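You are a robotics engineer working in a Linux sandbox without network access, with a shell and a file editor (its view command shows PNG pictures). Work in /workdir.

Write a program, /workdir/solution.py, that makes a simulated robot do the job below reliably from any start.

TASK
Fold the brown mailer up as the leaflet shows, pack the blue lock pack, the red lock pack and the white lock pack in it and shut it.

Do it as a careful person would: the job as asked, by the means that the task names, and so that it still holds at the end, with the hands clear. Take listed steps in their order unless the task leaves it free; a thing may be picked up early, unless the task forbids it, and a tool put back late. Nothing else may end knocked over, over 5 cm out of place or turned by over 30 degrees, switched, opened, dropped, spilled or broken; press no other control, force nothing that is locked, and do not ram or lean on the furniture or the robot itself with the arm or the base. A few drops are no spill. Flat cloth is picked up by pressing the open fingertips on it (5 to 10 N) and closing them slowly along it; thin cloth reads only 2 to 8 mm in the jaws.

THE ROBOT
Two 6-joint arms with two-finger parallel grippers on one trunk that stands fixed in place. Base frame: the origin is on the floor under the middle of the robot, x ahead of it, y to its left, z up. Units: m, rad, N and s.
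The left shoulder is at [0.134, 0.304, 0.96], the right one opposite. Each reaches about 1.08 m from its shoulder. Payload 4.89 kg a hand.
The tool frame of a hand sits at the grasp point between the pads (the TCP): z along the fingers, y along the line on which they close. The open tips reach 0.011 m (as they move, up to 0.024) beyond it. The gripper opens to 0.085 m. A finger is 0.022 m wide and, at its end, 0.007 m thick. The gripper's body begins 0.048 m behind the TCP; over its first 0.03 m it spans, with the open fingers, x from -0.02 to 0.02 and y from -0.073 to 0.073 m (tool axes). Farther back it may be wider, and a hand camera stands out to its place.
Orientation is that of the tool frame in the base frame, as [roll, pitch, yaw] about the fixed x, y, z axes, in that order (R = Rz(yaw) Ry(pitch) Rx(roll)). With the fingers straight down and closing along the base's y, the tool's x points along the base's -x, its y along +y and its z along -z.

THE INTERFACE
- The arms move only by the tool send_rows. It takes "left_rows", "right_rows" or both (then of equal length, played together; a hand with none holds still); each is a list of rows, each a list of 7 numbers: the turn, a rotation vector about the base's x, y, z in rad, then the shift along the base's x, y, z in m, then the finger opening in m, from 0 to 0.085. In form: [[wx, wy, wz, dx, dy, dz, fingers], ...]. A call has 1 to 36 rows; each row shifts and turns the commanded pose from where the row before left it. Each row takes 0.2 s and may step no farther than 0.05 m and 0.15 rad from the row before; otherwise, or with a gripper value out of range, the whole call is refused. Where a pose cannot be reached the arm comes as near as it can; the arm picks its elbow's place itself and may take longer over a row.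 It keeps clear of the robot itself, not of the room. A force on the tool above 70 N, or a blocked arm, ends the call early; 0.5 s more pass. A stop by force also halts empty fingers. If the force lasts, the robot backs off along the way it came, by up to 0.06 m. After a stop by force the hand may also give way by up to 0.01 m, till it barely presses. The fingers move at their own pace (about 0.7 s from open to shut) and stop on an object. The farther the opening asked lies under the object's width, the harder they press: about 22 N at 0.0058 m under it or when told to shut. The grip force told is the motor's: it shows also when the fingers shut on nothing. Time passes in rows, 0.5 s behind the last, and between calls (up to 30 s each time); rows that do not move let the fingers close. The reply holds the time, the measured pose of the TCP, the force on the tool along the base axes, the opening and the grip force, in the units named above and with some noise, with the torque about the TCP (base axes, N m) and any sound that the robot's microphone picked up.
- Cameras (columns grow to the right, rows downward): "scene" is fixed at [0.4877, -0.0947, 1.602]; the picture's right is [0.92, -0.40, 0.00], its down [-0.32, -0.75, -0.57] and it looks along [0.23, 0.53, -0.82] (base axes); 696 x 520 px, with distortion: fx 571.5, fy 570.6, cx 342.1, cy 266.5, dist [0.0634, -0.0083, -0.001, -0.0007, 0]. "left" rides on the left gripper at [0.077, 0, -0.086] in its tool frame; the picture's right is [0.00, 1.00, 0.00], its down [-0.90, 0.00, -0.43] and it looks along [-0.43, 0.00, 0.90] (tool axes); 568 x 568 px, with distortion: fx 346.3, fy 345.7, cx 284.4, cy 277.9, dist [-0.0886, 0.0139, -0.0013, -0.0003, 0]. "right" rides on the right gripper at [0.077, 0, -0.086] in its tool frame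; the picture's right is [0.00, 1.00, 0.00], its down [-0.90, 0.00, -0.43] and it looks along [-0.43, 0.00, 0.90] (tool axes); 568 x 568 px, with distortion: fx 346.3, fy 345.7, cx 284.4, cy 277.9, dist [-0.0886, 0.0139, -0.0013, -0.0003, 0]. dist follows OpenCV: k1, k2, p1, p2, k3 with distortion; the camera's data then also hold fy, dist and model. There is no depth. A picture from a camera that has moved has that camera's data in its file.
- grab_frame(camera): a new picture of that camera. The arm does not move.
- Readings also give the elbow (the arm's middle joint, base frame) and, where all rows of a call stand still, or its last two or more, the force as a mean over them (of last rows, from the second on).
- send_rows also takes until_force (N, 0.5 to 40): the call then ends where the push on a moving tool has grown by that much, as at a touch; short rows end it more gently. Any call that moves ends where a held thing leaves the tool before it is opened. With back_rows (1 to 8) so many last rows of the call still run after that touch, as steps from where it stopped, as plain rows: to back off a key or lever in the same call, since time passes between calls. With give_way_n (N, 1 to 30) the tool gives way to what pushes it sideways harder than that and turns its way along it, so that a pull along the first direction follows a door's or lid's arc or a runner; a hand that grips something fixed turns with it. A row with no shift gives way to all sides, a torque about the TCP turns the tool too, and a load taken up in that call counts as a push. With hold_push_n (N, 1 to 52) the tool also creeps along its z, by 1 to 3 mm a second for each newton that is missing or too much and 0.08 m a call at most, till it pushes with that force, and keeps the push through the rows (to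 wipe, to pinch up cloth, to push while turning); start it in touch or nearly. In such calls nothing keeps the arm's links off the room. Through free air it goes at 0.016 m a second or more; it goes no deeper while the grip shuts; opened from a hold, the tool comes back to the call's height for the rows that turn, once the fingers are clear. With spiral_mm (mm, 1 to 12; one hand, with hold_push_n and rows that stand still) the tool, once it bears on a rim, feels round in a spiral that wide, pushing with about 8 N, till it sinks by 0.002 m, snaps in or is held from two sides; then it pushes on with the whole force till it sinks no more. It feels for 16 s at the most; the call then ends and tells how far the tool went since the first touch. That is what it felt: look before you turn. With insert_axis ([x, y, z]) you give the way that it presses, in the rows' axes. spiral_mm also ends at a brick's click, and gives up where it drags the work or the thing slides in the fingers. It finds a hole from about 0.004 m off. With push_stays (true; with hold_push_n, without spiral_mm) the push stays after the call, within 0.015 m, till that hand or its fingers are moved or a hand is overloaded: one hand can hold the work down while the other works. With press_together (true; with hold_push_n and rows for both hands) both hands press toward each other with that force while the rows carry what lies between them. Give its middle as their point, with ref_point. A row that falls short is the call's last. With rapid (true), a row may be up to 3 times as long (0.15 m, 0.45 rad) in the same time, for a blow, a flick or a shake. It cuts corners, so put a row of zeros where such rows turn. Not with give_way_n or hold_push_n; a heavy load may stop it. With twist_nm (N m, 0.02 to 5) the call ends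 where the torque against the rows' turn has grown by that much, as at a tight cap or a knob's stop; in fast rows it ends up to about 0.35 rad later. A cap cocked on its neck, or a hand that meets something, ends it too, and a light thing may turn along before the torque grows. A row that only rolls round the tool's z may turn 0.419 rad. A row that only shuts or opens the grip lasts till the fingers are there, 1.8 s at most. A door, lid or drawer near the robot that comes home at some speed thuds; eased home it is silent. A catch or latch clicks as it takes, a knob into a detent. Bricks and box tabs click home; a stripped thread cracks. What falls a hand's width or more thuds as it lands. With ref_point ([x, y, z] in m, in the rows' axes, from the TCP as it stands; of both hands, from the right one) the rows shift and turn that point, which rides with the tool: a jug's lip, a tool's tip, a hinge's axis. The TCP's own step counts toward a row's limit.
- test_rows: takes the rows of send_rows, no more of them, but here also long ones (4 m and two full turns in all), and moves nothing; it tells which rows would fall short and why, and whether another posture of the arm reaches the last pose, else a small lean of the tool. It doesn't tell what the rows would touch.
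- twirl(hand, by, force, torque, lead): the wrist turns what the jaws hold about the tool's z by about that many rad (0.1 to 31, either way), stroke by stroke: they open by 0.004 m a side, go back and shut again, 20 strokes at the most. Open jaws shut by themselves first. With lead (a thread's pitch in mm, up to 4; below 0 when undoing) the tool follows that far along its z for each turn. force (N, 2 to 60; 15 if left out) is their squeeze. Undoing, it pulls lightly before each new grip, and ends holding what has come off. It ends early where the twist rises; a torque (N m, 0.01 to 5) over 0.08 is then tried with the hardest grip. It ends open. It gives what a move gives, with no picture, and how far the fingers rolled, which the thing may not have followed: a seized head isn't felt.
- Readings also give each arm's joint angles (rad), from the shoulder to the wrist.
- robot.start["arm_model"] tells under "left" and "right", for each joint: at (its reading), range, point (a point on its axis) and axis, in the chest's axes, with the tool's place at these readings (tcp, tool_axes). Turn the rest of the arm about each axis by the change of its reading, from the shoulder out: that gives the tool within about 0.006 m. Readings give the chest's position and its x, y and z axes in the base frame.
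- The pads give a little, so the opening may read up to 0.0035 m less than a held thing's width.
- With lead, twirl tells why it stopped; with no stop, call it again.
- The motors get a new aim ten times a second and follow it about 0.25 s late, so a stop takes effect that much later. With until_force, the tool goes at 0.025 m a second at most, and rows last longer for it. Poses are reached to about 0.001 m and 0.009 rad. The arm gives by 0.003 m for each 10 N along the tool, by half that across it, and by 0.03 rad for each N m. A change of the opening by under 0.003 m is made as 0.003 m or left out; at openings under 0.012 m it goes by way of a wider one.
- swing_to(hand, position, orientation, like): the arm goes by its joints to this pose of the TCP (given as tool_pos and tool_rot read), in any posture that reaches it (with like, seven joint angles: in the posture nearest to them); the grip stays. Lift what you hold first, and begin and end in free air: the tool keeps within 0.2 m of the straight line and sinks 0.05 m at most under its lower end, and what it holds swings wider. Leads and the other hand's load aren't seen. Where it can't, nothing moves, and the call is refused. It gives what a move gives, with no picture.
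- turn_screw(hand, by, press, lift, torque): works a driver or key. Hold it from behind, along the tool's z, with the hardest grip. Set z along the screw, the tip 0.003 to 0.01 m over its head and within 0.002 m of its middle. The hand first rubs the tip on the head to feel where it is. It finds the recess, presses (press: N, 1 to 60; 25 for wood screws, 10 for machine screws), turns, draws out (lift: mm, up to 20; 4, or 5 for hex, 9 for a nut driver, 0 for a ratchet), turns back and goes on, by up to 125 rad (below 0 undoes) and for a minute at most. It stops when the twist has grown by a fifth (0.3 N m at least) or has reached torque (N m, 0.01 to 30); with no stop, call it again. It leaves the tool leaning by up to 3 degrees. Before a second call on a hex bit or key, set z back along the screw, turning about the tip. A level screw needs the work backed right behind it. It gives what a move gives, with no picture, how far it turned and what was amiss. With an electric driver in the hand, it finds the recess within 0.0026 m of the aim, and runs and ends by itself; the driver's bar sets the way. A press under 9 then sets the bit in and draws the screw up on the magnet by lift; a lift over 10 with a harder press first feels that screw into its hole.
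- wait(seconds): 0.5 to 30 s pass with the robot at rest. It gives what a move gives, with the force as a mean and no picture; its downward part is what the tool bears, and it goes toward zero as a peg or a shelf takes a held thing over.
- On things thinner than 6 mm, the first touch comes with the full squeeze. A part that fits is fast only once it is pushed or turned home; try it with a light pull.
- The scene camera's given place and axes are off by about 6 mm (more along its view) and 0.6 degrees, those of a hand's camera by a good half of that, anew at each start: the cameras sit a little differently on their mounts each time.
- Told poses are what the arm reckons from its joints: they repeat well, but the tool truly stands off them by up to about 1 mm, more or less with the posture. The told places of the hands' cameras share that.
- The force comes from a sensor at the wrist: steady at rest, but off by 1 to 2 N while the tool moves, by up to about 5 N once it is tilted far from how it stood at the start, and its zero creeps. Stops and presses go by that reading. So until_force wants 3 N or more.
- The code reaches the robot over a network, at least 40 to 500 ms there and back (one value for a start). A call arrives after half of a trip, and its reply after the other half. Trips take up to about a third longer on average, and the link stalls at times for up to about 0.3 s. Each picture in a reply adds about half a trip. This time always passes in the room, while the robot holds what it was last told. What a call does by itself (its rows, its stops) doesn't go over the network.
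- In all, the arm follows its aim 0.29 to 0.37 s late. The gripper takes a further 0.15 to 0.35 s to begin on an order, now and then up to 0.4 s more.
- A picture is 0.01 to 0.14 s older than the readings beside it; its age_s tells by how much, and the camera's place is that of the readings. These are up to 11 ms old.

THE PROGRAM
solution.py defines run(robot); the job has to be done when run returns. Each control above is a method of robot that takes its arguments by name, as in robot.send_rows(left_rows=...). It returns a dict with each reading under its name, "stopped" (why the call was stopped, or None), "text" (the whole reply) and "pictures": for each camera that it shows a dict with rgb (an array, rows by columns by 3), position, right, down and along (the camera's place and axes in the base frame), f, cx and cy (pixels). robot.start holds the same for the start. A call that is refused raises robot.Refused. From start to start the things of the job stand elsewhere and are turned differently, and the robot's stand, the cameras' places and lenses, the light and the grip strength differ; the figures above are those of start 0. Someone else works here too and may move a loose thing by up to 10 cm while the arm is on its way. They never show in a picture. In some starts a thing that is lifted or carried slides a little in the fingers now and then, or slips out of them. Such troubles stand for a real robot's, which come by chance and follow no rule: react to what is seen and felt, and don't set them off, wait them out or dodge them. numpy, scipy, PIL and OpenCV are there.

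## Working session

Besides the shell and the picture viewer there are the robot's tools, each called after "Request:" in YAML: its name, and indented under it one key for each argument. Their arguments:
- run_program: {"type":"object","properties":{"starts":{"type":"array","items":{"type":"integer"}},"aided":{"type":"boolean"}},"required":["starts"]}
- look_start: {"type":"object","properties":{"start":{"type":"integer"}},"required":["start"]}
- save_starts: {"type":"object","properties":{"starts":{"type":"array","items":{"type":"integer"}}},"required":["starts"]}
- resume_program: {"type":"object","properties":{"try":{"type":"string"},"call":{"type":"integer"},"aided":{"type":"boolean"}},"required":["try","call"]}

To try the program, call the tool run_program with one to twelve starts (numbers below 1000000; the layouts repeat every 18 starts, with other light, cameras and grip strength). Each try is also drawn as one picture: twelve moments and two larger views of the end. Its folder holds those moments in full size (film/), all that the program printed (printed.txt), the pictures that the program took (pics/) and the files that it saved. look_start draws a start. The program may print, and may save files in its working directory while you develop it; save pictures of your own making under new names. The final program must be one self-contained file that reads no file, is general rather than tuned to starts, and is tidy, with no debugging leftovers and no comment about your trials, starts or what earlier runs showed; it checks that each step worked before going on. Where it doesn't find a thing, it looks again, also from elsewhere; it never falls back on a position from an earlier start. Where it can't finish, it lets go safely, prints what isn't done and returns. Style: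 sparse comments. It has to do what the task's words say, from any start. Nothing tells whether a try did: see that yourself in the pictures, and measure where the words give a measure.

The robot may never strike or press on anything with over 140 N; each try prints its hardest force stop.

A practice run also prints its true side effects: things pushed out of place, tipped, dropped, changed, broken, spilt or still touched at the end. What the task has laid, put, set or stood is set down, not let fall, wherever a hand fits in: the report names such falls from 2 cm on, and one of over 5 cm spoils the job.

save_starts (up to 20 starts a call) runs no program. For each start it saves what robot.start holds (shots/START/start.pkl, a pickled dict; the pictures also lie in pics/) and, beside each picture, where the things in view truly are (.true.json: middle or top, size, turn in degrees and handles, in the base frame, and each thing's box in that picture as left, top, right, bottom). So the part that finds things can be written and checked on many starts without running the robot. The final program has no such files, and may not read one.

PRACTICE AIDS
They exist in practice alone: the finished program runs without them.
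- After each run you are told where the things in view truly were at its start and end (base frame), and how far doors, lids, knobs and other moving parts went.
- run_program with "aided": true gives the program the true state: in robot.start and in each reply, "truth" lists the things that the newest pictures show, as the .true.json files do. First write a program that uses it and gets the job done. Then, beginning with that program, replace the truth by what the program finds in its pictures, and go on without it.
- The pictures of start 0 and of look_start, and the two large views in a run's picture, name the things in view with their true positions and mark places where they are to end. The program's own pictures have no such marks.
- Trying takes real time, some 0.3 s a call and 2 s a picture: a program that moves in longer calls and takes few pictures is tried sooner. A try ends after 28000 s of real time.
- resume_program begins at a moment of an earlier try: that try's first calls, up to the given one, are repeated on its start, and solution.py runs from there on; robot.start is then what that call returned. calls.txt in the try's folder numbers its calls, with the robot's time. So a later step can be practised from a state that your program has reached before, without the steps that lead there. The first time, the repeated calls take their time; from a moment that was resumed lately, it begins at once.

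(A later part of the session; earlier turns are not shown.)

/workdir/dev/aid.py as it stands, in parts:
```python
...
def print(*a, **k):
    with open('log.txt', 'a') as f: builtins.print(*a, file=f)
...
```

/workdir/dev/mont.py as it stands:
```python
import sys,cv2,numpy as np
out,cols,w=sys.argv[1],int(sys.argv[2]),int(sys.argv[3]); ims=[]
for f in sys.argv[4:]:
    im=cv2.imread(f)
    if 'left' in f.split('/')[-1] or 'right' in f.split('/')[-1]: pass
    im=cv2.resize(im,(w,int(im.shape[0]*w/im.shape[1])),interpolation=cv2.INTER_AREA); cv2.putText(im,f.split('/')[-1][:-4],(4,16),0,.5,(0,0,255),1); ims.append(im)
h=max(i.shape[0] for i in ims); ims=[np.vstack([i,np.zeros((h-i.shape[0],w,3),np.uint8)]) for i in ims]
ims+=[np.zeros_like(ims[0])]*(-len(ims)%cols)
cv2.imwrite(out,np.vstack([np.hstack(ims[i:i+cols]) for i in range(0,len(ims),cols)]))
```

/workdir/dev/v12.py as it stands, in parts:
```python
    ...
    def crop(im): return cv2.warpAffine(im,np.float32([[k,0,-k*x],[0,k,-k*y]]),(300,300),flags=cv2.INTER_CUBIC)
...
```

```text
truly, at the end (base frame, m): brown mailer middle [0.635, 0.353, 0.741], turned -89.0 degrees; brown mailer right wall top middle [0.636, 0.268, 0.788], turned to 93.8 degrees (shut 90.0, open 0.0); brown mailer left wall top middle [0.634, 0.438, 0.788], turned to 94.5 degrees (shut 90.0, open 0.0); brown mailer lid middle [0.636, 0.353, 0.786], turned to 91.5 degrees (shut 90.0, open 0.0); brown mailer right lid wing middle [0.637, 0.278, 0.77], turned to 98.4 degrees (shut 90.0, open 0.0); brown mailer left lid wing middle [0.635, 0.428, 0.77], turned to 97.9 degrees (shut 90.0, open 0.0); brown mailer right inner wall middle [0.636, 0.272, 0.765], turned to 85.3 degrees (shut 90.0, open 0.0); brown mailer right outer wall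 middle [0.636, 0.264, 0.765], turned to 89.4 degrees (shut 90.0, open 0.0); brown mailer right front ear middle [0.609, 0.268, 0.764], turned to 89.5 degrees (shut 90.0, open 0.0); brown mailer left inner wall middle [0.634, 0.434, 0.765], turned to 84.6 degrees (shut 90.0, open 0.0); brown mailer left outer wall middle [0.634, 0.441, 0.765], turned to 89.4 degrees (shut 90.0, open 0.0); brown mailer left front ear middle [0.607, 0.438, 0.764], turned to 89.3 degrees (shut 90.0, open 0.0); brown mailer front wall middle [0.588, 0.352, 0.765], turned to 89.3 degrees (shut 90.0, open 0.0); brown mailer tuck flap middle [0.591, 0.352, 0.764], turned to 87.9 degrees (shut 90.0, open 0.0); brown mailer back wall middle [0.681, 0.353, 0.765], turned to 91.2 degrees (shut 90.0, open 0.0); pivot pin middle [0.729, 0.782, 0.77], turned 90.0 degrees
truly, parts that move: brown mailer left front ear turns from 90 (shut) to 0 (open) degrees: -0 at the start, -64.9 to 156.4 on the way, 89.3 at the end; brown mailer front wall turns from 90 (shut) to 0 (open) degrees: 0 at the start, 0 to 156.2 on the way, 89.3 at the end; brown mailer left outer wall turns from 90 (shut) to 0 (open) degrees: -0 at the start, -0.1 to 90.6 on the way, 89.4 at the end; brown mailer right front ear turns from 90 (shut) to 0 (open) degrees: -0 at the start, -64.9 to 97.5 on the way, 89.5 at the end; brown mailer left wall top turns from 90 (shut) to 0 (open) degrees: 0 at the start, 0 to 99.5 on the way, 94.5 at the end; brown mailer left inner wall turns from 90 (shut) to 0 (open) degrees: 0 at the start, 0 to 109 on the way, 84.6 at the end; brown mailer right outer wall turns from 90 (shut) to 0 (open) degrees: -0 at the start, -0 to 90.9 on the way, 89.4 at the end; brown mailer left back ear turns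 from 90 (shut) to 0 (open) degrees: 0 at the start, -55.4 to 158.9 on the way, 89.4 at the end
The mailer is folded, packed and shut.

start 150: the program ran to its end; ended at 1303 s after 465 calls; force stops 0; side effects: none; picture: runs/061_start150/film.png
truly, at the start (base frame, m): brown mailer middle [0.72, -0.356, 0.741], turned -122.0 degrees; blue lock pack middle [0.803, -0.062, 0.751], turned 107.0 degrees; brown mailer inside top [0.723, -0.358, 0.743], turned -122.0 degrees; red lock pack middle [0.752, -0.64, 0.751], turned -12.0 degrees; white lock pack middle [0.838, -0.621, 0.751], turned -159.0 degrees; steel press lever middle [0.649, 0.083, 0.755], turned -172.0 degrees; pivot pin middle [0.729, 0.033, 0.77], turned 90.0 degrees; brown mailer right front ear middle [0.606, -0.408, 0.741], turned to -0.0 degrees (shut 90.0, open 0.0); brown mailer right inner wall middle [0.632, -0.496, 0.741], turned to 0.0 degrees (shut 90.0, open 0.0); black thumb nut middle [0.733, 0.1, 0.766], turned 90.0 degrees; brown mailer right wall top middle [0.646, -0.474, 0.741], turned to 0.0 degrees (shut 90.0, open 0.0); red lever ball middle [0.782, 0.03, 0.773], turned 90.0 degrees; brown mailer right outer wall middle [0.66, -0.451, 0.741], turned to -0.0 degrees (shut 90.0, open 0.0); black thumb nut middle [0.733, 0.155, 0.766], turned 90.0 degrees; flat tooling block middle [0.757, 0.085, 0.754], turned -90.0 degrees; amber finger guard middle [0.787, 0.125, 0.778], turned -90.0 degrees
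truly, at the end (base frame, m): brown mailer middle [0.638, -0.357, 0.741], turned -90.0 degrees; brown mailer left wall top middle [0.638, -0.272, 0.788], turned to 94.0 degrees (shut 90.0, open 0.0); brown mailer right wall top middle [0.638, -0.442, 0.788], turned to 94.4 degrees (shut 90.0, open 0.0); brown mailer lid middle [0.639, -0.357, 0.786], turned to 91.5 degrees (shut 90.0, open 0.0); brown mailer left lid wing middle [0.638, -0.281, 0.77], turned to 93.4 degrees (shut 90.0, open 0.0); brown mailer right lid wing middle [0.639, -0.433, 0.77], turned to 93.2 degrees (shut 90.0, open 0.0); brown mailer left inner wall middle [0.638, -0.276, 0.765], turned to 85.1 degrees (shut 90.0, open 0.0); brown mailer left outer wall middle [0.638, -0.269, 0.765], turned to 89.4 degrees (shut 90.0, open 0.0); brown mailer left front ear middle [0.611, -0.272, 0.764], turned to 89.3 degrees (shut 90.0, open 0.0); brown mailer right inner wall middle [0.638, -0.439, 0.765], turned to 84.7 degrees (shut 90.0, open 0.0); brown mailer right outer wall middle [0.638, -0.446, 0.765], turned to 89.4 degrees (shut 90.0, open 0.0); brown mailer right front ear middle [0.611, -0.442, 0.764], turned to 89.3 degrees (shut 90.0, open 0.0); brown mailer front wall middle [0.591, -0.357, 0.765], turned to 89.3 degrees (shut 90.0, open 0.0); brown mailer tuck flap middle [0.594, -0.357, 0.764], turned to 87.9 degrees (shut 90.0, open 0.0); brown mailer back wall middle [0.684, -0.357, 0.765], turned to 91.1 degrees (shut 90.0, open 0.0); pivot pin middle [0.729, 0.033, 0.77], turned 90.0 degrees
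truly, parts that move: brown mailer right front ear turns from 90 (shut) to 0 (open) degrees: -0 at the start, -59.8 to 157.6 on the way, 89.3 at the end; brown mailer right inner wall turns from 90 (shut) to 0 (open) degrees: 0 at the start, 0 to 109.4 on the way, 84.7 at the end; brown mailer right wall top turns from 90 (shut) to 0 (open) degrees: 0 at the start, 0 to 94.9 on the way, 94.4 at the end; brown mailer right outer wall turns from 90 (shut) to 0 (open) degrees: -0 at the start, -0.2 to 91.8 on the way, 89.4 at the end; brown mailer front wall turns from 90 (shut) to 0 (open) degrees: 0 at the start, 0 to 154.7 on the way, 89.3 at the end; brown mailer right back ear turns from 90 (shut) to 0 (open) degrees: 0 at the start, -63.1 to 158.8 on the way, 89.4 at the end; brown mailer left front ear turns from 90 (shut) to 0 (open) degrees: -0 at the start, -59.8 to 158.1 on the way, 89.3 at the end; brown mailer left outer wall turns from 90 (shut) to 0 (open) degrees: -0 at the start, -0 to 90.7 on the way, 89.4 at the end
pack the blue lock pack: the blue pack is not in the fingers
The mailer is folded, packed and shut.

start 151: the program ran to its end; ended at 1177 s after 464 calls; force stops 0; side effects: none; picture: runs/061_start151/film.png
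truly, at the start (base frame, m): brown mailer middle [0.708, 0.392, 0.741], turned -118.0 degrees; blue lock pack middle [0.904, 0.606, 0.751], turned -155.0 degrees; brown mailer inside top [0.711, 0.39, 0.743], turned -118.0 degrees; red lock pack middle [0.809, 0.154, 0.751], turned 105.0 degrees; white lock pack middle [0.793, 0.064, 0.751], turned -61.0 degrees; black rotor middle [0.667, -0.035, 0.749], turned -78.0 degrees; brown mailer front wall middle [0.647, 0.426, 0.741], turned to 0.0 degrees (shut 90.0, open 0.0); brown mailer left front ear middle [0.698, 0.517, 0.741], turned to -0.0 degrees (shut 90.0, open 0.0); brown mailer right front ear middle [0.598, 0.333, 0.741], turned to -0.0 degrees (shut 90.0, open 0.0); brown mailer right inner wall middle [0.629, 0.247, 0.741], turned to 0.0 degrees (shut 90.0, open 0.0); white baffle ring middle [0.677, -0.17, 0.746], turned -90.0 degrees; brown mailer right wall top middle [0.642, 0.27, 0.741], turned to 0.0 degrees (shut 90.0, open 0.0); brown mailer left outer wall middle [0.761, 0.491, 0.741], turned to -0.0 degrees (shut 90.0, open 0.0); round metal liner middle [0.797, -0.045, 0.748], turned -90.0 degrees; brown mailer left wall top middle [0.774, 0.514, 0.741], turned to 0.0 degrees (shut 90.0, open 0.0); brown mailer left inner wall middle [0.787, 0.537, 0.741], turned to 0.0 degrees (shut 90.0, open 0.0)
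truly, at the end (base frame, m): brown mailer middle [0.637, 0.353, 0.741], turned -90.0 degrees; brown mailer inside top [0.641, 0.353, 0.743], turned -90.0 degrees; brown mailer left wall top middle [0.637, 0.438, 0.788], turned to 94.4 degrees (shut 90.0, open 0.0); brown mailer right wall top middle [0.637, 0.268, 0.788], turned to 94.0 degrees (shut 90.0, open 0.0); brown mailer left lid wing middle [0.637, 0.429, 0.77], turned to 94.0 degrees (shut 90.0, open 0.0); brown mailer lid middle [0.638, 0.353, 0.786], turned to 91.5 degrees (shut 90.0, open 0.0); brown mailer right lid wing middle [0.638, 0.277, 0.77], turned to 94.3 degrees (shut 90.0, open 0.0); brown mailer left inner wall middle [0.637, 0.435, 0.765], turned to 84.7 degrees (shut 90.0, open 0.0); brown mailer left outer wall middle [0.637, 0.442, 0.765], turned to 89.4 degrees (shut 90.0, open 0.0); brown mailer right inner wall middle [0.637, 0.272, 0.765], turned to 85.1 degrees (shut 90.0, open 0.0); brown mailer left front ear middle [0.61, 0.438, 0.764], turned to 89.3 degrees (shut 90.0, open 0.0); brown mailer right outer wall middle [0.637, 0.265, 0.765], turned to 89.4 degrees (shut 90.0, open 0.0); brown mailer right front ear middle [0.61, 0.268, 0.764], turned to 89.4 degrees (shut 90.0, open 0.0); brown mailer front wall middle [0.59, 0.353, 0.765], turned to 89.3 degrees (shut 90.0, open 0.0); brown mailer tuck flap middle [0.593, 0.353, 0.764], turned to 87.9 degrees (shut 90.0, open 0.0); brown mailer back wall middle [0.683, 0.353, 0.765], turned to 91.1 degrees (shut 90.0, open 0.0)
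truly, parts that move: brown mailer front wall turns from 90 (shut) to 0 (open) degrees: 0 at the start, 0 to 154.7 on the way, 89.3 at the end; brown mailer left front ear turns from 90 (shut) to 0 (open) degrees: -0 at the start, -59.5 to 159.1 on the way, 89.3 at the end; brown mailer right front ear turns from 90 (shut) to 0 (open) degrees: -0 at the start, -59.5 to 160.8 on the way, 89.4 at the end; brown mailer right inner wall turns from 90 (shut) to 0 (open) degrees: 0 at the start, 0 to 103.4 on the way, 85.1 at the end; brown mailer right wall top turns from 90 (shut) to 0 (open) degrees: 0 at the start, 0 to 94.3 on the way, 94 at the end; brown mailer left outer wall turns from 90 (shut) to 0 (open) degrees: -0 at the start, -0.1 to 90.7 on the way, 89.4 at the end; brown mailer left wall top turns from 90 (shut) to 0 (open) degrees: 0 at the start, 0 to 99.5 on the way, 94.4 at the end; brown mailer left inner wall turns from 90 (shut) to 0 (open) degrees: 0 at the start, 0 to 109.3 on the way, 84.7 at the end
pack the white lock pack: the left hand was stopped on its way: stopped in row 5 (left hand): the held thing left the tool; the commanded pose is now the measured one
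The mailer is folded, packed and shut.

start 152: the program ran to its end; ended at 1107 s after 454 calls; force stops 0; side effects: none; picture: runs/061_start152/film.png
truly, at the start (base frame, m): brown mailer middle [0.698, 0.365, 0.741], turned -62.0 degrees; blue lock pack middle [0.77, 0.621, 0.751], turned -116.0 degrees; brown mailer inside top [0.702, 0.367, 0.743], turned -62.0 degrees; red lock pack middle [0.677, 0.097, 0.751], turned 90.0 degrees; white lock pack middle [0.846, 0.156, 0.751], turned -170.0 degrees; brown mailer left front ear middle [0.588, 0.424, 0.741], turned to -0.0 degrees (shut 90.0, open 0.0); brown mailer left inner wall middle [0.62, 0.51, 0.741], turned to 0.0 degrees (shut 90.0, open 0.0); brown mailer left wall top middle [0.632, 0.487, 0.741], turned to 0.0 degrees (shut 90.0, open 0.0); black rotor middle [0.667, 0.015, 0.749], turned -78.0 degrees; brown mailer left outer wall middle [0.645, 0.464, 0.741], turned to -0.0 degrees (shut 90.0, open 0.0); white baffle ring middle [0.677, -0.12, 0.746], turned -90.0 degrees; brown mailer left back ear middle [0.709, 0.49, 0.741], turned to 0.0 degrees (shut 90.0, open 0.0); brown mailer front wall middle [0.637, 0.332, 0.741], turned to 0.0 degrees (shut 90.0, open 0.0); round metal liner middle [0.797, 0.005, 0.748], turned -90.0 degrees; clear drum middle [0.827, -0.14, 0.78], turned -90.0 degrees; brown mailer left lid wing middle [0.776, 0.513, 0.741], turned to 0.0 degrees (shut 90.0, open 0.0)
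truly, at the end (base frame, m): brown mailer middle [0.638, 0.37, 0.741], turned -84.0 degrees; brown mailer inside top [0.642, 0.371, 0.743], turned -84.0 degrees; brown mailer left wall top middle [0.628, 0.455, 0.788], turned to 94.4 degrees (shut 90.0, open 0.0); brown mailer right wall top middle [0.647, 0.286, 0.788], turned to 93.7 degrees (shut 90.0, open 0.0); brown mailer left lid wing middle [0.63, 0.446, 0.77], turned to 94.3 degrees (shut 90.0, open 0.0); brown mailer lid middle [0.638, 0.37, 0.786], turned to 91.5 degrees (shut 90.0, open 0.0); brown mailer right lid wing middle [0.647, 0.295, 0.77], turned to 94.8 degrees (shut 90.0, open 0.0); brown mailer left inner wall middle [0.629, 0.451, 0.765], turned to 84.7 degrees (shut 90.0, open 0.0); brown mailer left outer wall middle [0.628, 0.458, 0.765], turned to 89.4 degrees (shut 90.0, open 0.0); brown mailer left front ear middle [0.602, 0.452, 0.764], turned to 89.4 degrees (shut 90.0, open 0.0); brown mailer right front ear middle [0.62, 0.283, 0.764], turned to 89.4 degrees (shut 90.0, open 0.0); brown mailer right inner wall middle [0.647, 0.289, 0.765], turned to 85.4 degrees (shut 90.0, open 0.0); brown mailer right outer wall middle [0.647, 0.282, 0.765], turned to 89.4 degrees (shut 90.0, open 0.0); brown mailer front wall middle [0.591, 0.365, 0.765], turned to 89.3 degrees (shut 90.0, open 0.0); brown mailer tuck flap middle [0.594, 0.365, 0.764], turned to 87.9 degrees (shut 90.0, open 0.0); brown mailer back wall middle [0.683, 0.375, 0.765], turned to 91.2 degrees (shut 90.0, open 0.0)
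truly, parts that move: brown mailer left front ear turns from 90 (shut) to 0 (open) degrees: -0 at the start, -64 to 158.3 on the way, 89.4 at the end; brown mailer left inner wall turns from 90 (shut) to 0 (open) degrees: 0 at the start, 0 to 109.4 on the way, 84.7 at the end; brown mailer left wall top turns from 90 (shut) to 0 (open) degrees: 0 at the start, 0 to 99.4 on the way, 94.4 at the end; brown mailer left outer wall turns from 90 (shut) to 0 (open) degrees: -0 at the start, -0.1 to 90.6 on the way, 89.4 at the end; brown mailer left back ear turns from 90 (shut) to 0 (open) degrees: 0 at the start, -68.7 to 157.7 on the way, 89.4 at the end; brown mailer front wall turns from 90 (shut) to 0 (open) degrees: 0 at the start, 0 to 156 on the way, 89.3 at the end; brown mailer left lid wing turns from 90 (shut) to 0 (open) degrees: 0 at the start, 0 to 160.3 on the way, 94.3 at the end; brown mailer right front ear turns from 90 (shut) to 0 (open) degrees: -0 at the start, -64 to 161 on the way, 89.4 at the end
The mailer is folded, packed and shut.

start 153: the program ran to its end; ended at 1178 s after 464 calls; force stops 0; side effects: none; picture: runs/061_start153/film.png
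truly, at the start (base frame, m): brown mailer middle [0.676, 0.362, 0.741], turned -111.0 degrees; blue lock pack middle [0.882, 0.507, 0.751], turned -107.0 degrees; brown mailer inside top [0.68, 0.361, 0.743], turned -111.0 degrees; red lock pack middle [0.8, 0.132, 0.751], turned 79.0 degrees; white lock pack middle [0.639, 0.108, 0.751], turned -134.0 degrees; brown mailer left front ear middle [0.65, 0.484, 0.741], turned to -0.0 degrees (shut 90.0, open 0.0); black rotor middle [0.667, -0.035, 0.749], turned -78.0 degrees; brown mailer front wall middle [0.611, 0.387, 0.741], turned to 0.0 degrees (shut 90.0, open 0.0); brown mailer left outer wall middle [0.717, 0.467, 0.741], turned to -0.0 degrees (shut 90.0, open 0.0); brown mailer left wall top middle [0.726, 0.492, 0.741], turned to 0.0 degrees (shut 90.0, open 0.0); white baffle ring middle [0.677, -0.17, 0.746], turned -90.0 degrees; brown mailer right front ear middle [0.575, 0.289, 0.741], turned to -0.0 degrees (shut 90.0, open 0.0); brown mailer left inner wall middle [0.735, 0.516, 0.741], turned to 0.0 degrees (shut 90.0, open 0.0); brown mailer right outer wall middle [0.636, 0.258, 0.741], turned to -0.0 degrees (shut 90.0, open 0.0); round metal liner middle [0.797, -0.045, 0.748], turned -90.0 degrees; brown mailer left back ear middle [0.778, 0.435, 0.741], turned to 0.0 degrees (shut 90.0, open 0.0)
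truly, at the end (base frame, m): brown mailer middle [0.638, 0.363, 0.741], turned -90.0 degrees; brown mailer right wall top middle [0.638, 0.278, 0.788], turned to 93.9 degrees (shut 90.0, open 0.0); brown mailer left wall top middle [0.637, 0.448, 0.788], turned to 94.4 degrees (shut 90.0, open 0.0); brown mailer lid middle [0.638, 0.363, 0.786], turned to 91.5 degrees (shut 90.0, open 0.0); brown mailer right lid wing middle [0.639, 0.287, 0.77], turned to 93.1 degrees (shut 90.0, open 0.0); brown mailer left lid wing middle [0.638, 0.439, 0.77], turned to 91.9 degrees (shut 90.0, open 0.0); brown mailer right inner wall middle [0.638, 0.281, 0.765], turned to 85.2 degrees (shut 90.0, open 0.0); brown mailer right outer wall middle [0.638, 0.274, 0.765], turned to 89.4 degrees (shut 90.0, open 0.0); brown mailer right front ear middle [0.611, 0.278, 0.764], turned to 89.6 degrees (shut 90.0, open 0.0); brown mailer left inner wall middle [0.637, 0.444, 0.765], turned to 84.7 degrees (shut 90.0, open 0.0); brown mailer left outer wall middle [0.637, 0.451, 0.765], turned to 89.4 degrees (shut 90.0, open 0.0); brown mailer left front ear middle [0.61, 0.448, 0.764], turned to 89.3 degrees (shut 90.0, open 0.0); brown mailer front wall middle [0.591, 0.363, 0.765], turned to 89.3 degrees (shut 90.0, open 0.0); brown mailer tuck flap middle [0.594, 0.362, 0.764], turned to 87.9 degrees (shut 90.0, open 0.0); brown mailer back wall middle [0.684, 0.363, 0.765], turned to 91.2 degrees (shut 90.0, open 0.0); black rotor middle [0.667, -0.035, 0.749], turned -78.0 degrees
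truly, parts that move: brown mailer left front ear turns from 90 (shut) to 0 (open) degrees: -0 at the start, -57.6 to 157.6 on the way, 89.3 at the end; brown mailer front wall turns from 90 (shut) to 0 (open) degrees: 0 at the start, 0 to 154 on the way, 89.3 at the end; brown mailer left outer wall turns from 90 (shut) to 0 (open) degrees: -0 at the start, -0.1 to 90.6 on the way, 89.4 at the end; brown mailer left wall top turns from 90 (shut) to 0 (open) degrees: 0 at the start, 0 to 99.5 on the way, 94.4 at the end; brown mailer right front ear turns from 90 (shut) to 0 (open) degrees: -0 at the start, -57.6 to 160.1 on the way, 89.6 at the end; brown mailer left inner wall turns from 90 (shut) to 0 (open) degrees: 0 at the start, 0 to 109.2 on the way, 84.7 at the end; brown mailer right outer wall turns from 90 (shut) to 0 (open) degrees: -0 at the start, -0 to 91.7 on the way, 89.4 at the end; brown mailer left back ear turns from 90 (shut) to 0 (open) degrees: 0 at the start, -67.7 to 158.7 on the way, 89.4 at the end
pack the red lock pack: the left hand was stopped on its way: stopped in row 5 (left hand): the held thing left the tool; the commanded pose is now the measured one
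The mailer is folded, packed and shut.

start 154: the program ran to its end; ended at 1276 s after 474 calls; force stops 0; side effects: none; picture: runs/061_start154/film.png
truly, at the start (base frame, m): brown mailer middle [0.665, 0.336, 0.741], turned -101.0 degrees; blue lock pack middle [0.829, 0.575, 0.751], turned -55.0 degrees; brown mailer inside top [0.669, 0.335, 0.743], turned -101.0 degrees; red lock pack middle [0.794, 0.07, 0.751], turned 123.0 degrees; white lock pack middle [0.931, 0.016, 0.751], turned -49.0 degrees; black rotor middle [0.667, -0.085, 0.749], turned -78.0 degrees; brown mailer left front ear middle [0.617, 0.452, 0.741], turned to -0.0 degrees (shut 90.0, open 0.0); brown mailer right inner wall middle [0.634, 0.174, 0.741], turned to 0.0 degrees (shut 90.0, open 0.0); brown mailer front wall middle [0.596, 0.349, 0.741], turned to 0.0 degrees (shut 90.0, open 0.0); brown mailer right wall top middle [0.639, 0.2, 0.741], turned to 0.0 degrees (shut 90.0, open 0.0); brown mailer left outer wall middle [0.686, 0.446, 0.741], turned to -0.0 degrees (shut 90.0, open 0.0); brown mailer left wall top middle [0.691, 0.473, 0.741], turned to 0.0 degrees (shut 90.0, open 0.0); brown mailer left inner wall middle [0.696, 0.498, 0.741], turned to 0.0 degrees (shut 90.0, open 0.0); brown mailer right outer wall middle [0.644, 0.226, 0.741], turned to -0.0 degrees (shut 90.0, open 0.0); brown mailer right front ear middle [0.578, 0.246, 0.741], turned to -0.0 degrees (shut 90.0, open 0.0); brown mailer left back ear middle [0.752, 0.426, 0.741], turned to 0.0 degrees (shut 90.0, open 0.0)
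truly, at the end (base frame, m): brown mailer middle [0.64, 0.339, 0.741], turned -90.0 degrees; brown mailer inside top [0.644, 0.339, 0.743], turned -90.0 degrees; brown mailer right wall top middle [0.641, 0.254, 0.788], turned to 93.7 degrees (shut 90.0, open 0.0); brown mailer left wall top middle [0.64, 0.425, 0.788], turned to 94.4 degrees (shut 90.0, open 0.0); brown mailer lid middle [0.641, 0.339, 0.786], turned to 91.5 degrees (shut 90.0, open 0.0); brown mailer left lid wing middle [0.641, 0.415, 0.77], turned to 95.5 degrees (shut 90.0, open 0.0); brown mailer right lid wing middle [0.641, 0.264, 0.77], turned to 95.3 degrees (shut 90.0, open 0.0); brown mailer left inner wall middle [0.64, 0.421, 0.765], turned to 84.7 degrees (shut 90.0, open 0.0); brown mailer right inner wall middle [0.641, 0.258, 0.765], turned to 85.4 degrees (shut 90.0, open 0.0); brown mailer right outer wall middle [0.641, 0.251, 0.765], turned to 89.4 degrees (shut 90.0, open 0.0); brown mailer left outer wall middle [0.64, 0.428, 0.765], turned to 89.4 degrees (shut 90.0, open 0.0); brown mailer right front ear middle [0.614, 0.254, 0.764], turned to 89.4 degrees (shut 90.0, open 0.0); brown mailer left front ear middle [0.613, 0.424, 0.764], turned to 89.4 degrees (shut 90.0, open 0.0); brown mailer front wall middle [0.594, 0.339, 0.765], turned to 89.3 degrees (shut 90.0, open 0.0); brown mailer tuck flap middle [0.597, 0.339, 0.764], turned to 87.9 degrees (shut 90.0, open 0.0); brown mailer back wall middle [0.686, 0.34, 0.765], turned to 91.1 degrees (shut 90.0, open 0.0)
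truly, parts that move: brown mailer left front ear turns from 90 (shut) to 0 (open) degrees: -0 at the start, -61.7 to 159.4 on the way, 89.4 at the end; brown mailer right inner wall turns from 90 (shut) to 0 (open) degrees: 0 at the start, 0 to 104.6 on the way, 85.4 at the end; brown mailer front wall turns from 90 (shut) to 0 (open) degrees: 0 at the start, 0 to 155.2 on the way, 89.3 at the end; brown mailer right wall top turns from 90 (shut) to 0 (open) degrees: 0 at the start, 0 to 94 on the way, 93.7 at the end; brown mailer left outer wall turns from 90 (shut) to 0 (open) degrees: -0 at the start, -0.1 to 90.7 on the way, 89.4 at the end; brown mailer left wall top turns from 90 (shut) to 0 (open) degrees: 0 at the start, 0 to 99.2 on the way, 94.4 at the end; brown mailer left inner wall turns from 90 (shut) to 0 (open) degrees: 0 at the start, 0 to 109.3 on the way, 84.7 at the end; brown mailer right outer wall turns from 90 (shut) to 0 (open) degrees: -0 at the start, -0 to 92.1 on the way, 89.4 at the end
pack the blue lock pack: the blue pack is not in the fingers
The mailer is folded, packed and shut.

start 155: the program ran to its end; ended at 1236 s after 490 calls; force stops 0; side effects: none; picture: runs/061_start155/film.png
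truly, at the start (base frame, m): brown mailer middle [0.747, -0.244, 0.741], turned -95.0 degrees; blue lock pack middle [0.935, -0.077, 0.751], turned 172.0 degrees; brown mailer inside top [0.751, -0.244, 0.743], turned -95.0 degrees; red lock pack middle [0.59, -0.411, 0.751], turned -164.0 degrees; white lock pack middle [0.657, -0.485, 0.751], turned 38.0 degrees; black rotor middle [0.447, -0.496, 0.749], turned -123.0 degrees; white baffle ring middle [0.359, -0.599, 0.746], turned -135.0 degrees; round metal liner middle [0.532, -0.595, 0.748], turned -135.0 degrees; clear drum middle [0.45, -0.719, 0.78], turned -135.0 degrees; brown mailer left front ear middle [0.689, -0.133, 0.741], turned to -0.0 degrees (shut 90.0, open 0.0); brown mailer left inner wall middle [0.763, -0.08, 0.741], turned to 0.0 degrees (shut 90.0, open 0.0); brown mailer left wall top middle [0.761, -0.106, 0.741], turned to -0.0 degrees (shut 90.0, open 0.0); brown mailer left outer wall middle [0.758, -0.132, 0.741], turned to -0.0 degrees (shut 90.0, open 0.0); brown mailer right front ear middle [0.669, -0.342, 0.741], turned to -0.0 degrees (shut 90.0, open 0.0); brown mailer front wall middle [0.678, -0.237, 0.741], turned to 0.0 degrees (shut 90.0, open 0.0); brown mailer right inner wall middle [0.732, -0.408, 0.741], turned to 0.0 degrees (shut 90.0, open 0.0)
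truly, at the end (base frame, m): brown mailer middle [0.713, -0.211, 0.741], turned -122.0 degrees; brown mailer inside top [0.717, -0.214, 0.743], turned -122.0 degrees; brown mailer left wall top middle [0.759, -0.14, 0.788], turned to 93.9 degrees (shut 90.0, open 0.0); brown mailer right wall top middle [0.668, -0.283, 0.788], turned to 93.9 degrees (shut 90.0, open 0.0); brown mailer lid middle [0.714, -0.212, 0.786], turned to 91.5 degrees (shut 90.0, open 0.0); brown mailer left lid wing middle [0.754, -0.149, 0.77], turned to 97.1 degrees (shut 90.0, open 0.0); brown mailer right lid wing middle [0.674, -0.275, 0.77], turned to 96.8 degrees (shut 90.0, open 0.0); brown mailer left outer wall middle [0.761, -0.137, 0.765], turned to 89.4 degrees (shut 90.0, open 0.0); brown mailer left inner wall middle [0.757, -0.143, 0.765], turned to 85.2 degrees (shut 90.0, open 0.0); brown mailer right front ear middle [0.645, -0.269, 0.764], turned to 89.3 degrees (shut 90.0, open 0.0); brown mailer right inner wall middle [0.67, -0.28, 0.765], turned to 85.2 degrees (shut 90.0, open 0.0); brown mailer right outer wall middle [0.666, -0.286, 0.765], turned to 89.4 degrees (shut 90.0, open 0.0); brown mailer front wall middle [0.674, -0.186, 0.765], turned to 89.3 degrees (shut 90.0, open 0.0); brown mailer tuck flap middle [0.676, -0.188, 0.764], turned to 87.9 degrees (shut 90.0, open 0.0); brown mailer back wall middle [0.752, -0.236, 0.765], turned to 91.1 degrees (shut 90.0, open 0.0); black rotor middle [0.447, -0.496, 0.749], turned -123.0 degrees
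truly, parts that move: brown mailer left front ear turns from 90 (shut) to 0 (open) degrees: -0 at the start, -55.3 to 154.2 on the way, 89.3 at the end; brown mailer left inner wall turns from 90 (shut) to 0 (open) degrees: 0 at the start, 0 to 108.9 on the way, 85.2 at the end; brown mailer left wall top turns from 90 (shut) to 0 (open) degrees: -0 at the start, -0 to 99.7 on the way, 93.9 at the end; brown mailer left outer wall turns from 90 (shut) to 0 (open) degrees: -0 at the start, -0.2 to 90.7 on the way, 89.4 at the end; brown mailer right front ear turns from 90 (shut) to 0 (open) degrees: -0 at the start, -55.3 to 158.5 on the way, 89.3 at the end; brown mailer front wall turns from 90 (shut) to 0 (open) degrees: 0 at the start, 0 to 153.6 on the way, 89.3 at the end; brown mailer right inner wall turns from 90 (shut) to 0 (open) degrees: 0 at the start, 0 to 103.5 on the way, 85.2 at the end; brown mailer right wall top turns from 90 (shut) to 0 (open) degrees: 0 at the start, 0 to 94 on the way, 93.9 at the end
move the red pack out of the way: the red pack is not in the fingers
The mailer is folded, packed and shut.
```

```bash
cd /workdir; ls runs/061_start149 runs/061_start149/pics | head -20; ls runs/061_start149/pics | grep png | tr '\n' ' ' | cut -c1-2500; head -5 runs/061_start149/calls.txt | cut -c1-200
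```

```text
runs/061_start149:
calls.txt
film
film.png
pics
printed.txt
solution.py

runs/061_start149/pics:
000_left.json
000_left.png
000_right.json
000_right.png
000_scene.json
000_scene.png
004_scene.json
004_scene.png
006_left.json
006_left.png
009_left.json
000_left.png 000_right.png 000_scene.png 004_scene.png 006_left.png 009_left.png 011_left.png 014_left.png 018_right.png 020_right.png 023_right.png 025_right.png 030_left.png 034_right.png 039_left.png 054_left.png 055_right.png 059_left.png 073_left.png 074_right.png 084_left.png 085_right.png 086_scene.png 095_left.png 096_right.png 107_left.png 108_right.png 109_scene.png 117_left.png 118_right.png 127_left.png 128_right.png 129_scene.png 137_left.png 138_right.png 148_left.png 149_right.png 150_scene.png 168_left.png 169_right.png 178_left.png 179_right.png 180_scene.png 196_left.png 197_right.png 209_left.png 210_right.png 217_left.png 218_right.png 219_scene.png 239_left.png 240_right.png 248_left.png 249_right.png 250_scene.png 269_left.png 270_right.png 280_left.png 281_right.png 282_scene.png 308_left.png 309_right.png 310_scene.png 315_left.png 316_right.png 325_left.png 326_right.png 327_scene.png 353_left.png 354_right.png 355_scene.png 360_left.png 361_right.png 372_left.png 373_right.png 380_left.png 381_right.png 382_scene.png 396_left.png 397_right.png 405_left.png 406_right.png 407_scene.png 420_left.png 421_right.png 430_left.png 431_right.png 432_scene.png 446_left.png 447_right.png 450_left.png 464_left.png 465_right.png 468_left.png 482_left.png 483_right.png 486_left.png 500_left.png 501_right.png 509_left.png 510_right.png 511_scene.png 534_left.png 535_right.png 
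1 2.6 s send_rows
2 7.1 s send_rows
3 7.2 s grab_frame
4 10.7 s send_rows
5 10.8 s grab_frame
```

View /workdir/runs/061_start148/film.png

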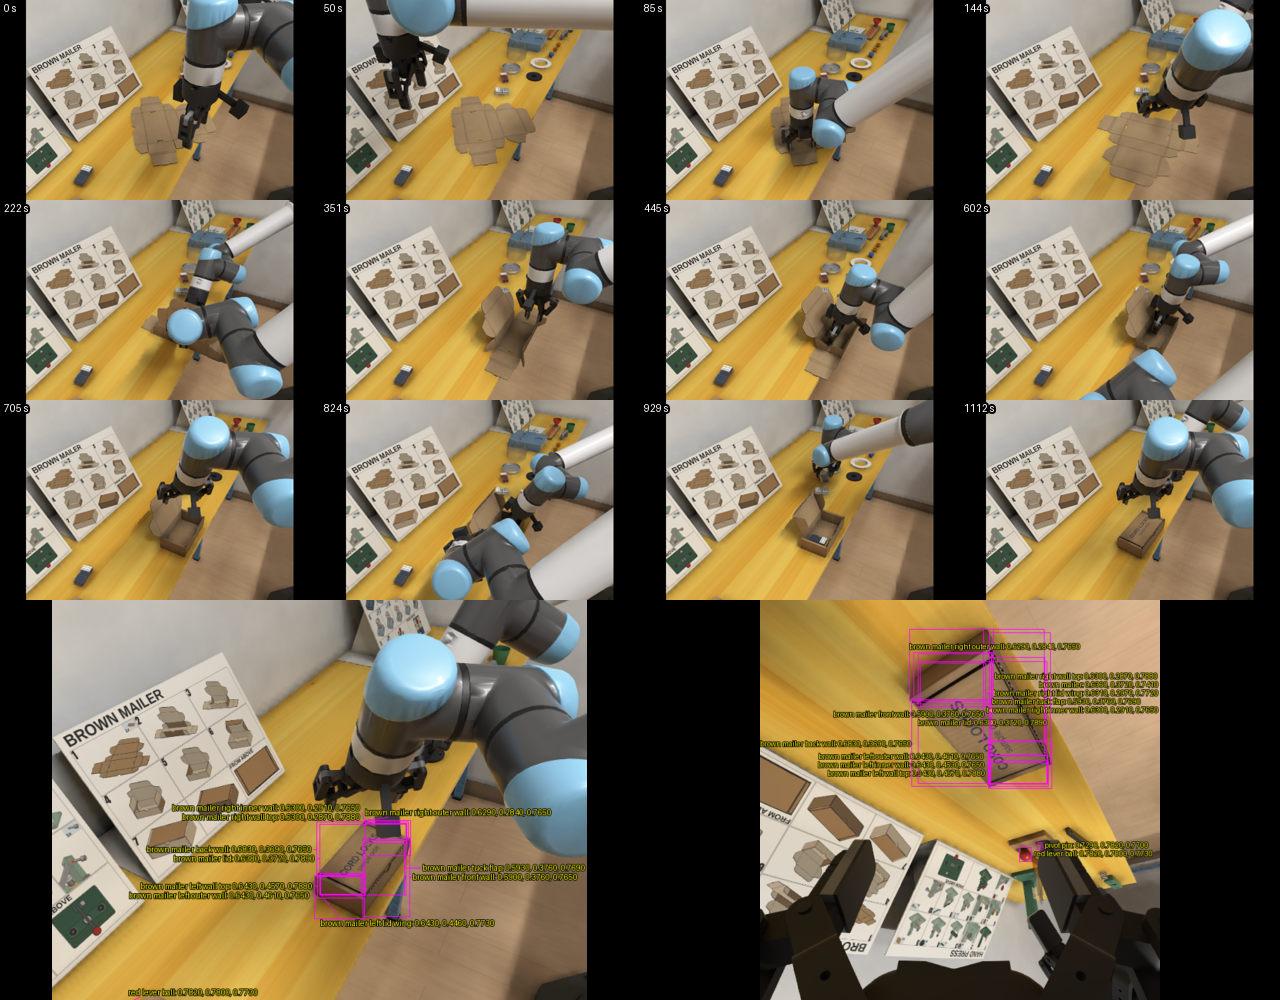

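```bash
cd /workdir/runs; python3 ../dev/mont.py /tmp/m.png 3 440 061_start149/pics/{240_right,249_right,270_right,269_left,281_right,280_left}.png; python3 - <<'E'
L=open('/workdir/runs/061_start149/calls.txt').read().split('\n')
print(' | '.join(l.replace(' s send_rows','').replace(' s grab_frame','G').replace(' s wait','W') for l in L[185:262]))
E
```

```text
186 465.6 | 187 468.8 | 188 473.5 | 189 478.1W | 190 480.1 | 191 481.2 | 192 483.4 | 193 486.6 | 194 491.6 | 195 496.1W | 196 497.9 | 197 500.0 | 198 501.2 | 199 503.1 | 200 504.0 | 201 505.2 | 202 507.9 | 203 510.9 | 204 511.0G | 205 511.1G | 206 519.0 | 207 521.8 | 208 525.3 | 209 526.9 | 210 529.9 | 211 532.1 | 212 532.2G | 213 532.3G | 214 532.5G | 215 538.6 | 216 541.8 | 217 546.5 | 218 551.1W | 219 553.1 | 220 554.2 | 221 556.4 | 222 559.5 | 223 564.3 | 224 568.9W | 225 570.6 | 226 571.8 | 227 572.9 | 228 573.9 | 229 575.0 | 230 577.8 | 231 580.7 | 232 580.8G | 233 581.0G | 234 586.5 | 235 589.5 | 236 593.0 | 237 596.5 | 238 598.1 | 239 601.2 | 240 603.0 | 241 604.5 | 242 604.6G | 243 604.7G | 244 604.9G | 245 609.0 | 246 614.6 | 247 616.8 | 248 619.4 | 249 620.5 | 250 621.4 | 251 622.6 | 252 626.1 | 253 629.1 | 254 631.8 | 255 634.6 | 256 636.5 | 257 639.0 | 258 641.0 | 259 643.1 | 260 646.5 | 261 648.0 | 262 651.0
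```

View /tmp/m.png

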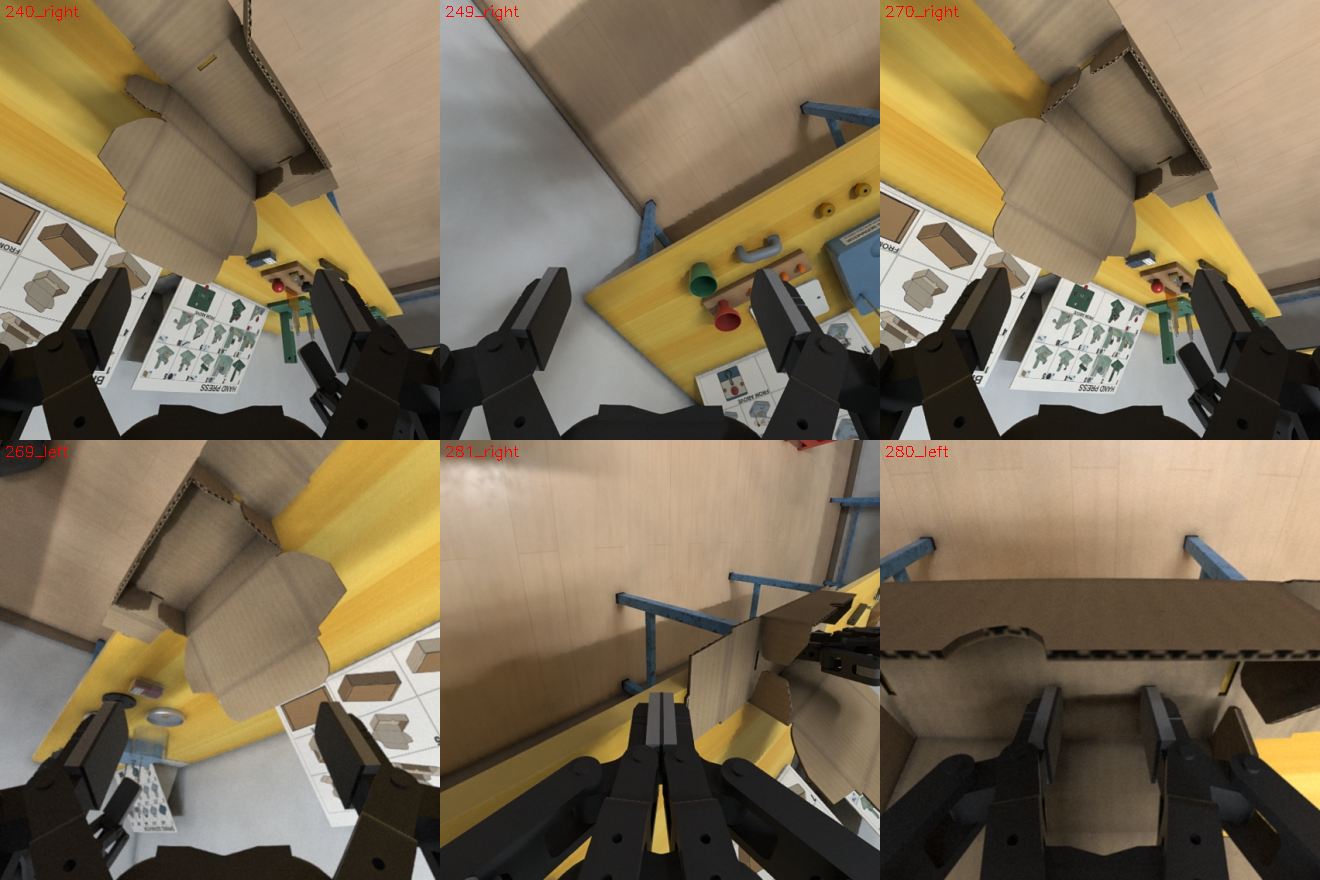

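```bash
cd /workdir/runs; cat > ../dev/last.py <<'E'
import sys,glob,os
from PIL import Image, ImageDraw
ds=sorted(glob.glob(f'/workdir/runs/{sys.argv[1]}_*'))
W=215
im=Image.new('RGB',(W*6,W*((2*len(ds)+5)//6)))
for i,d in enumerate(ds):
    ps=sorted(glob.glob(d+'/pics/*.png'))
    k=max(j for j,p in enumerate(ps) if 'scene' in p)
    for n,p in enumerate((ps[k-3],ps[-1])):
        t=Image.open(p).crop((190,0,500,310)).resize((W,W),Image.LANCZOS)
        ImageDraw.Draw(t).text((3,3),d.split('start')[1],fill=(255,0,0))
        j=2*i+n; im.paste(t,(W*(j%6),W*(j//6)))
im.save('/tmp/m.png')
E
python3 ../dev/last.py 061
```

```text
(no output)
```

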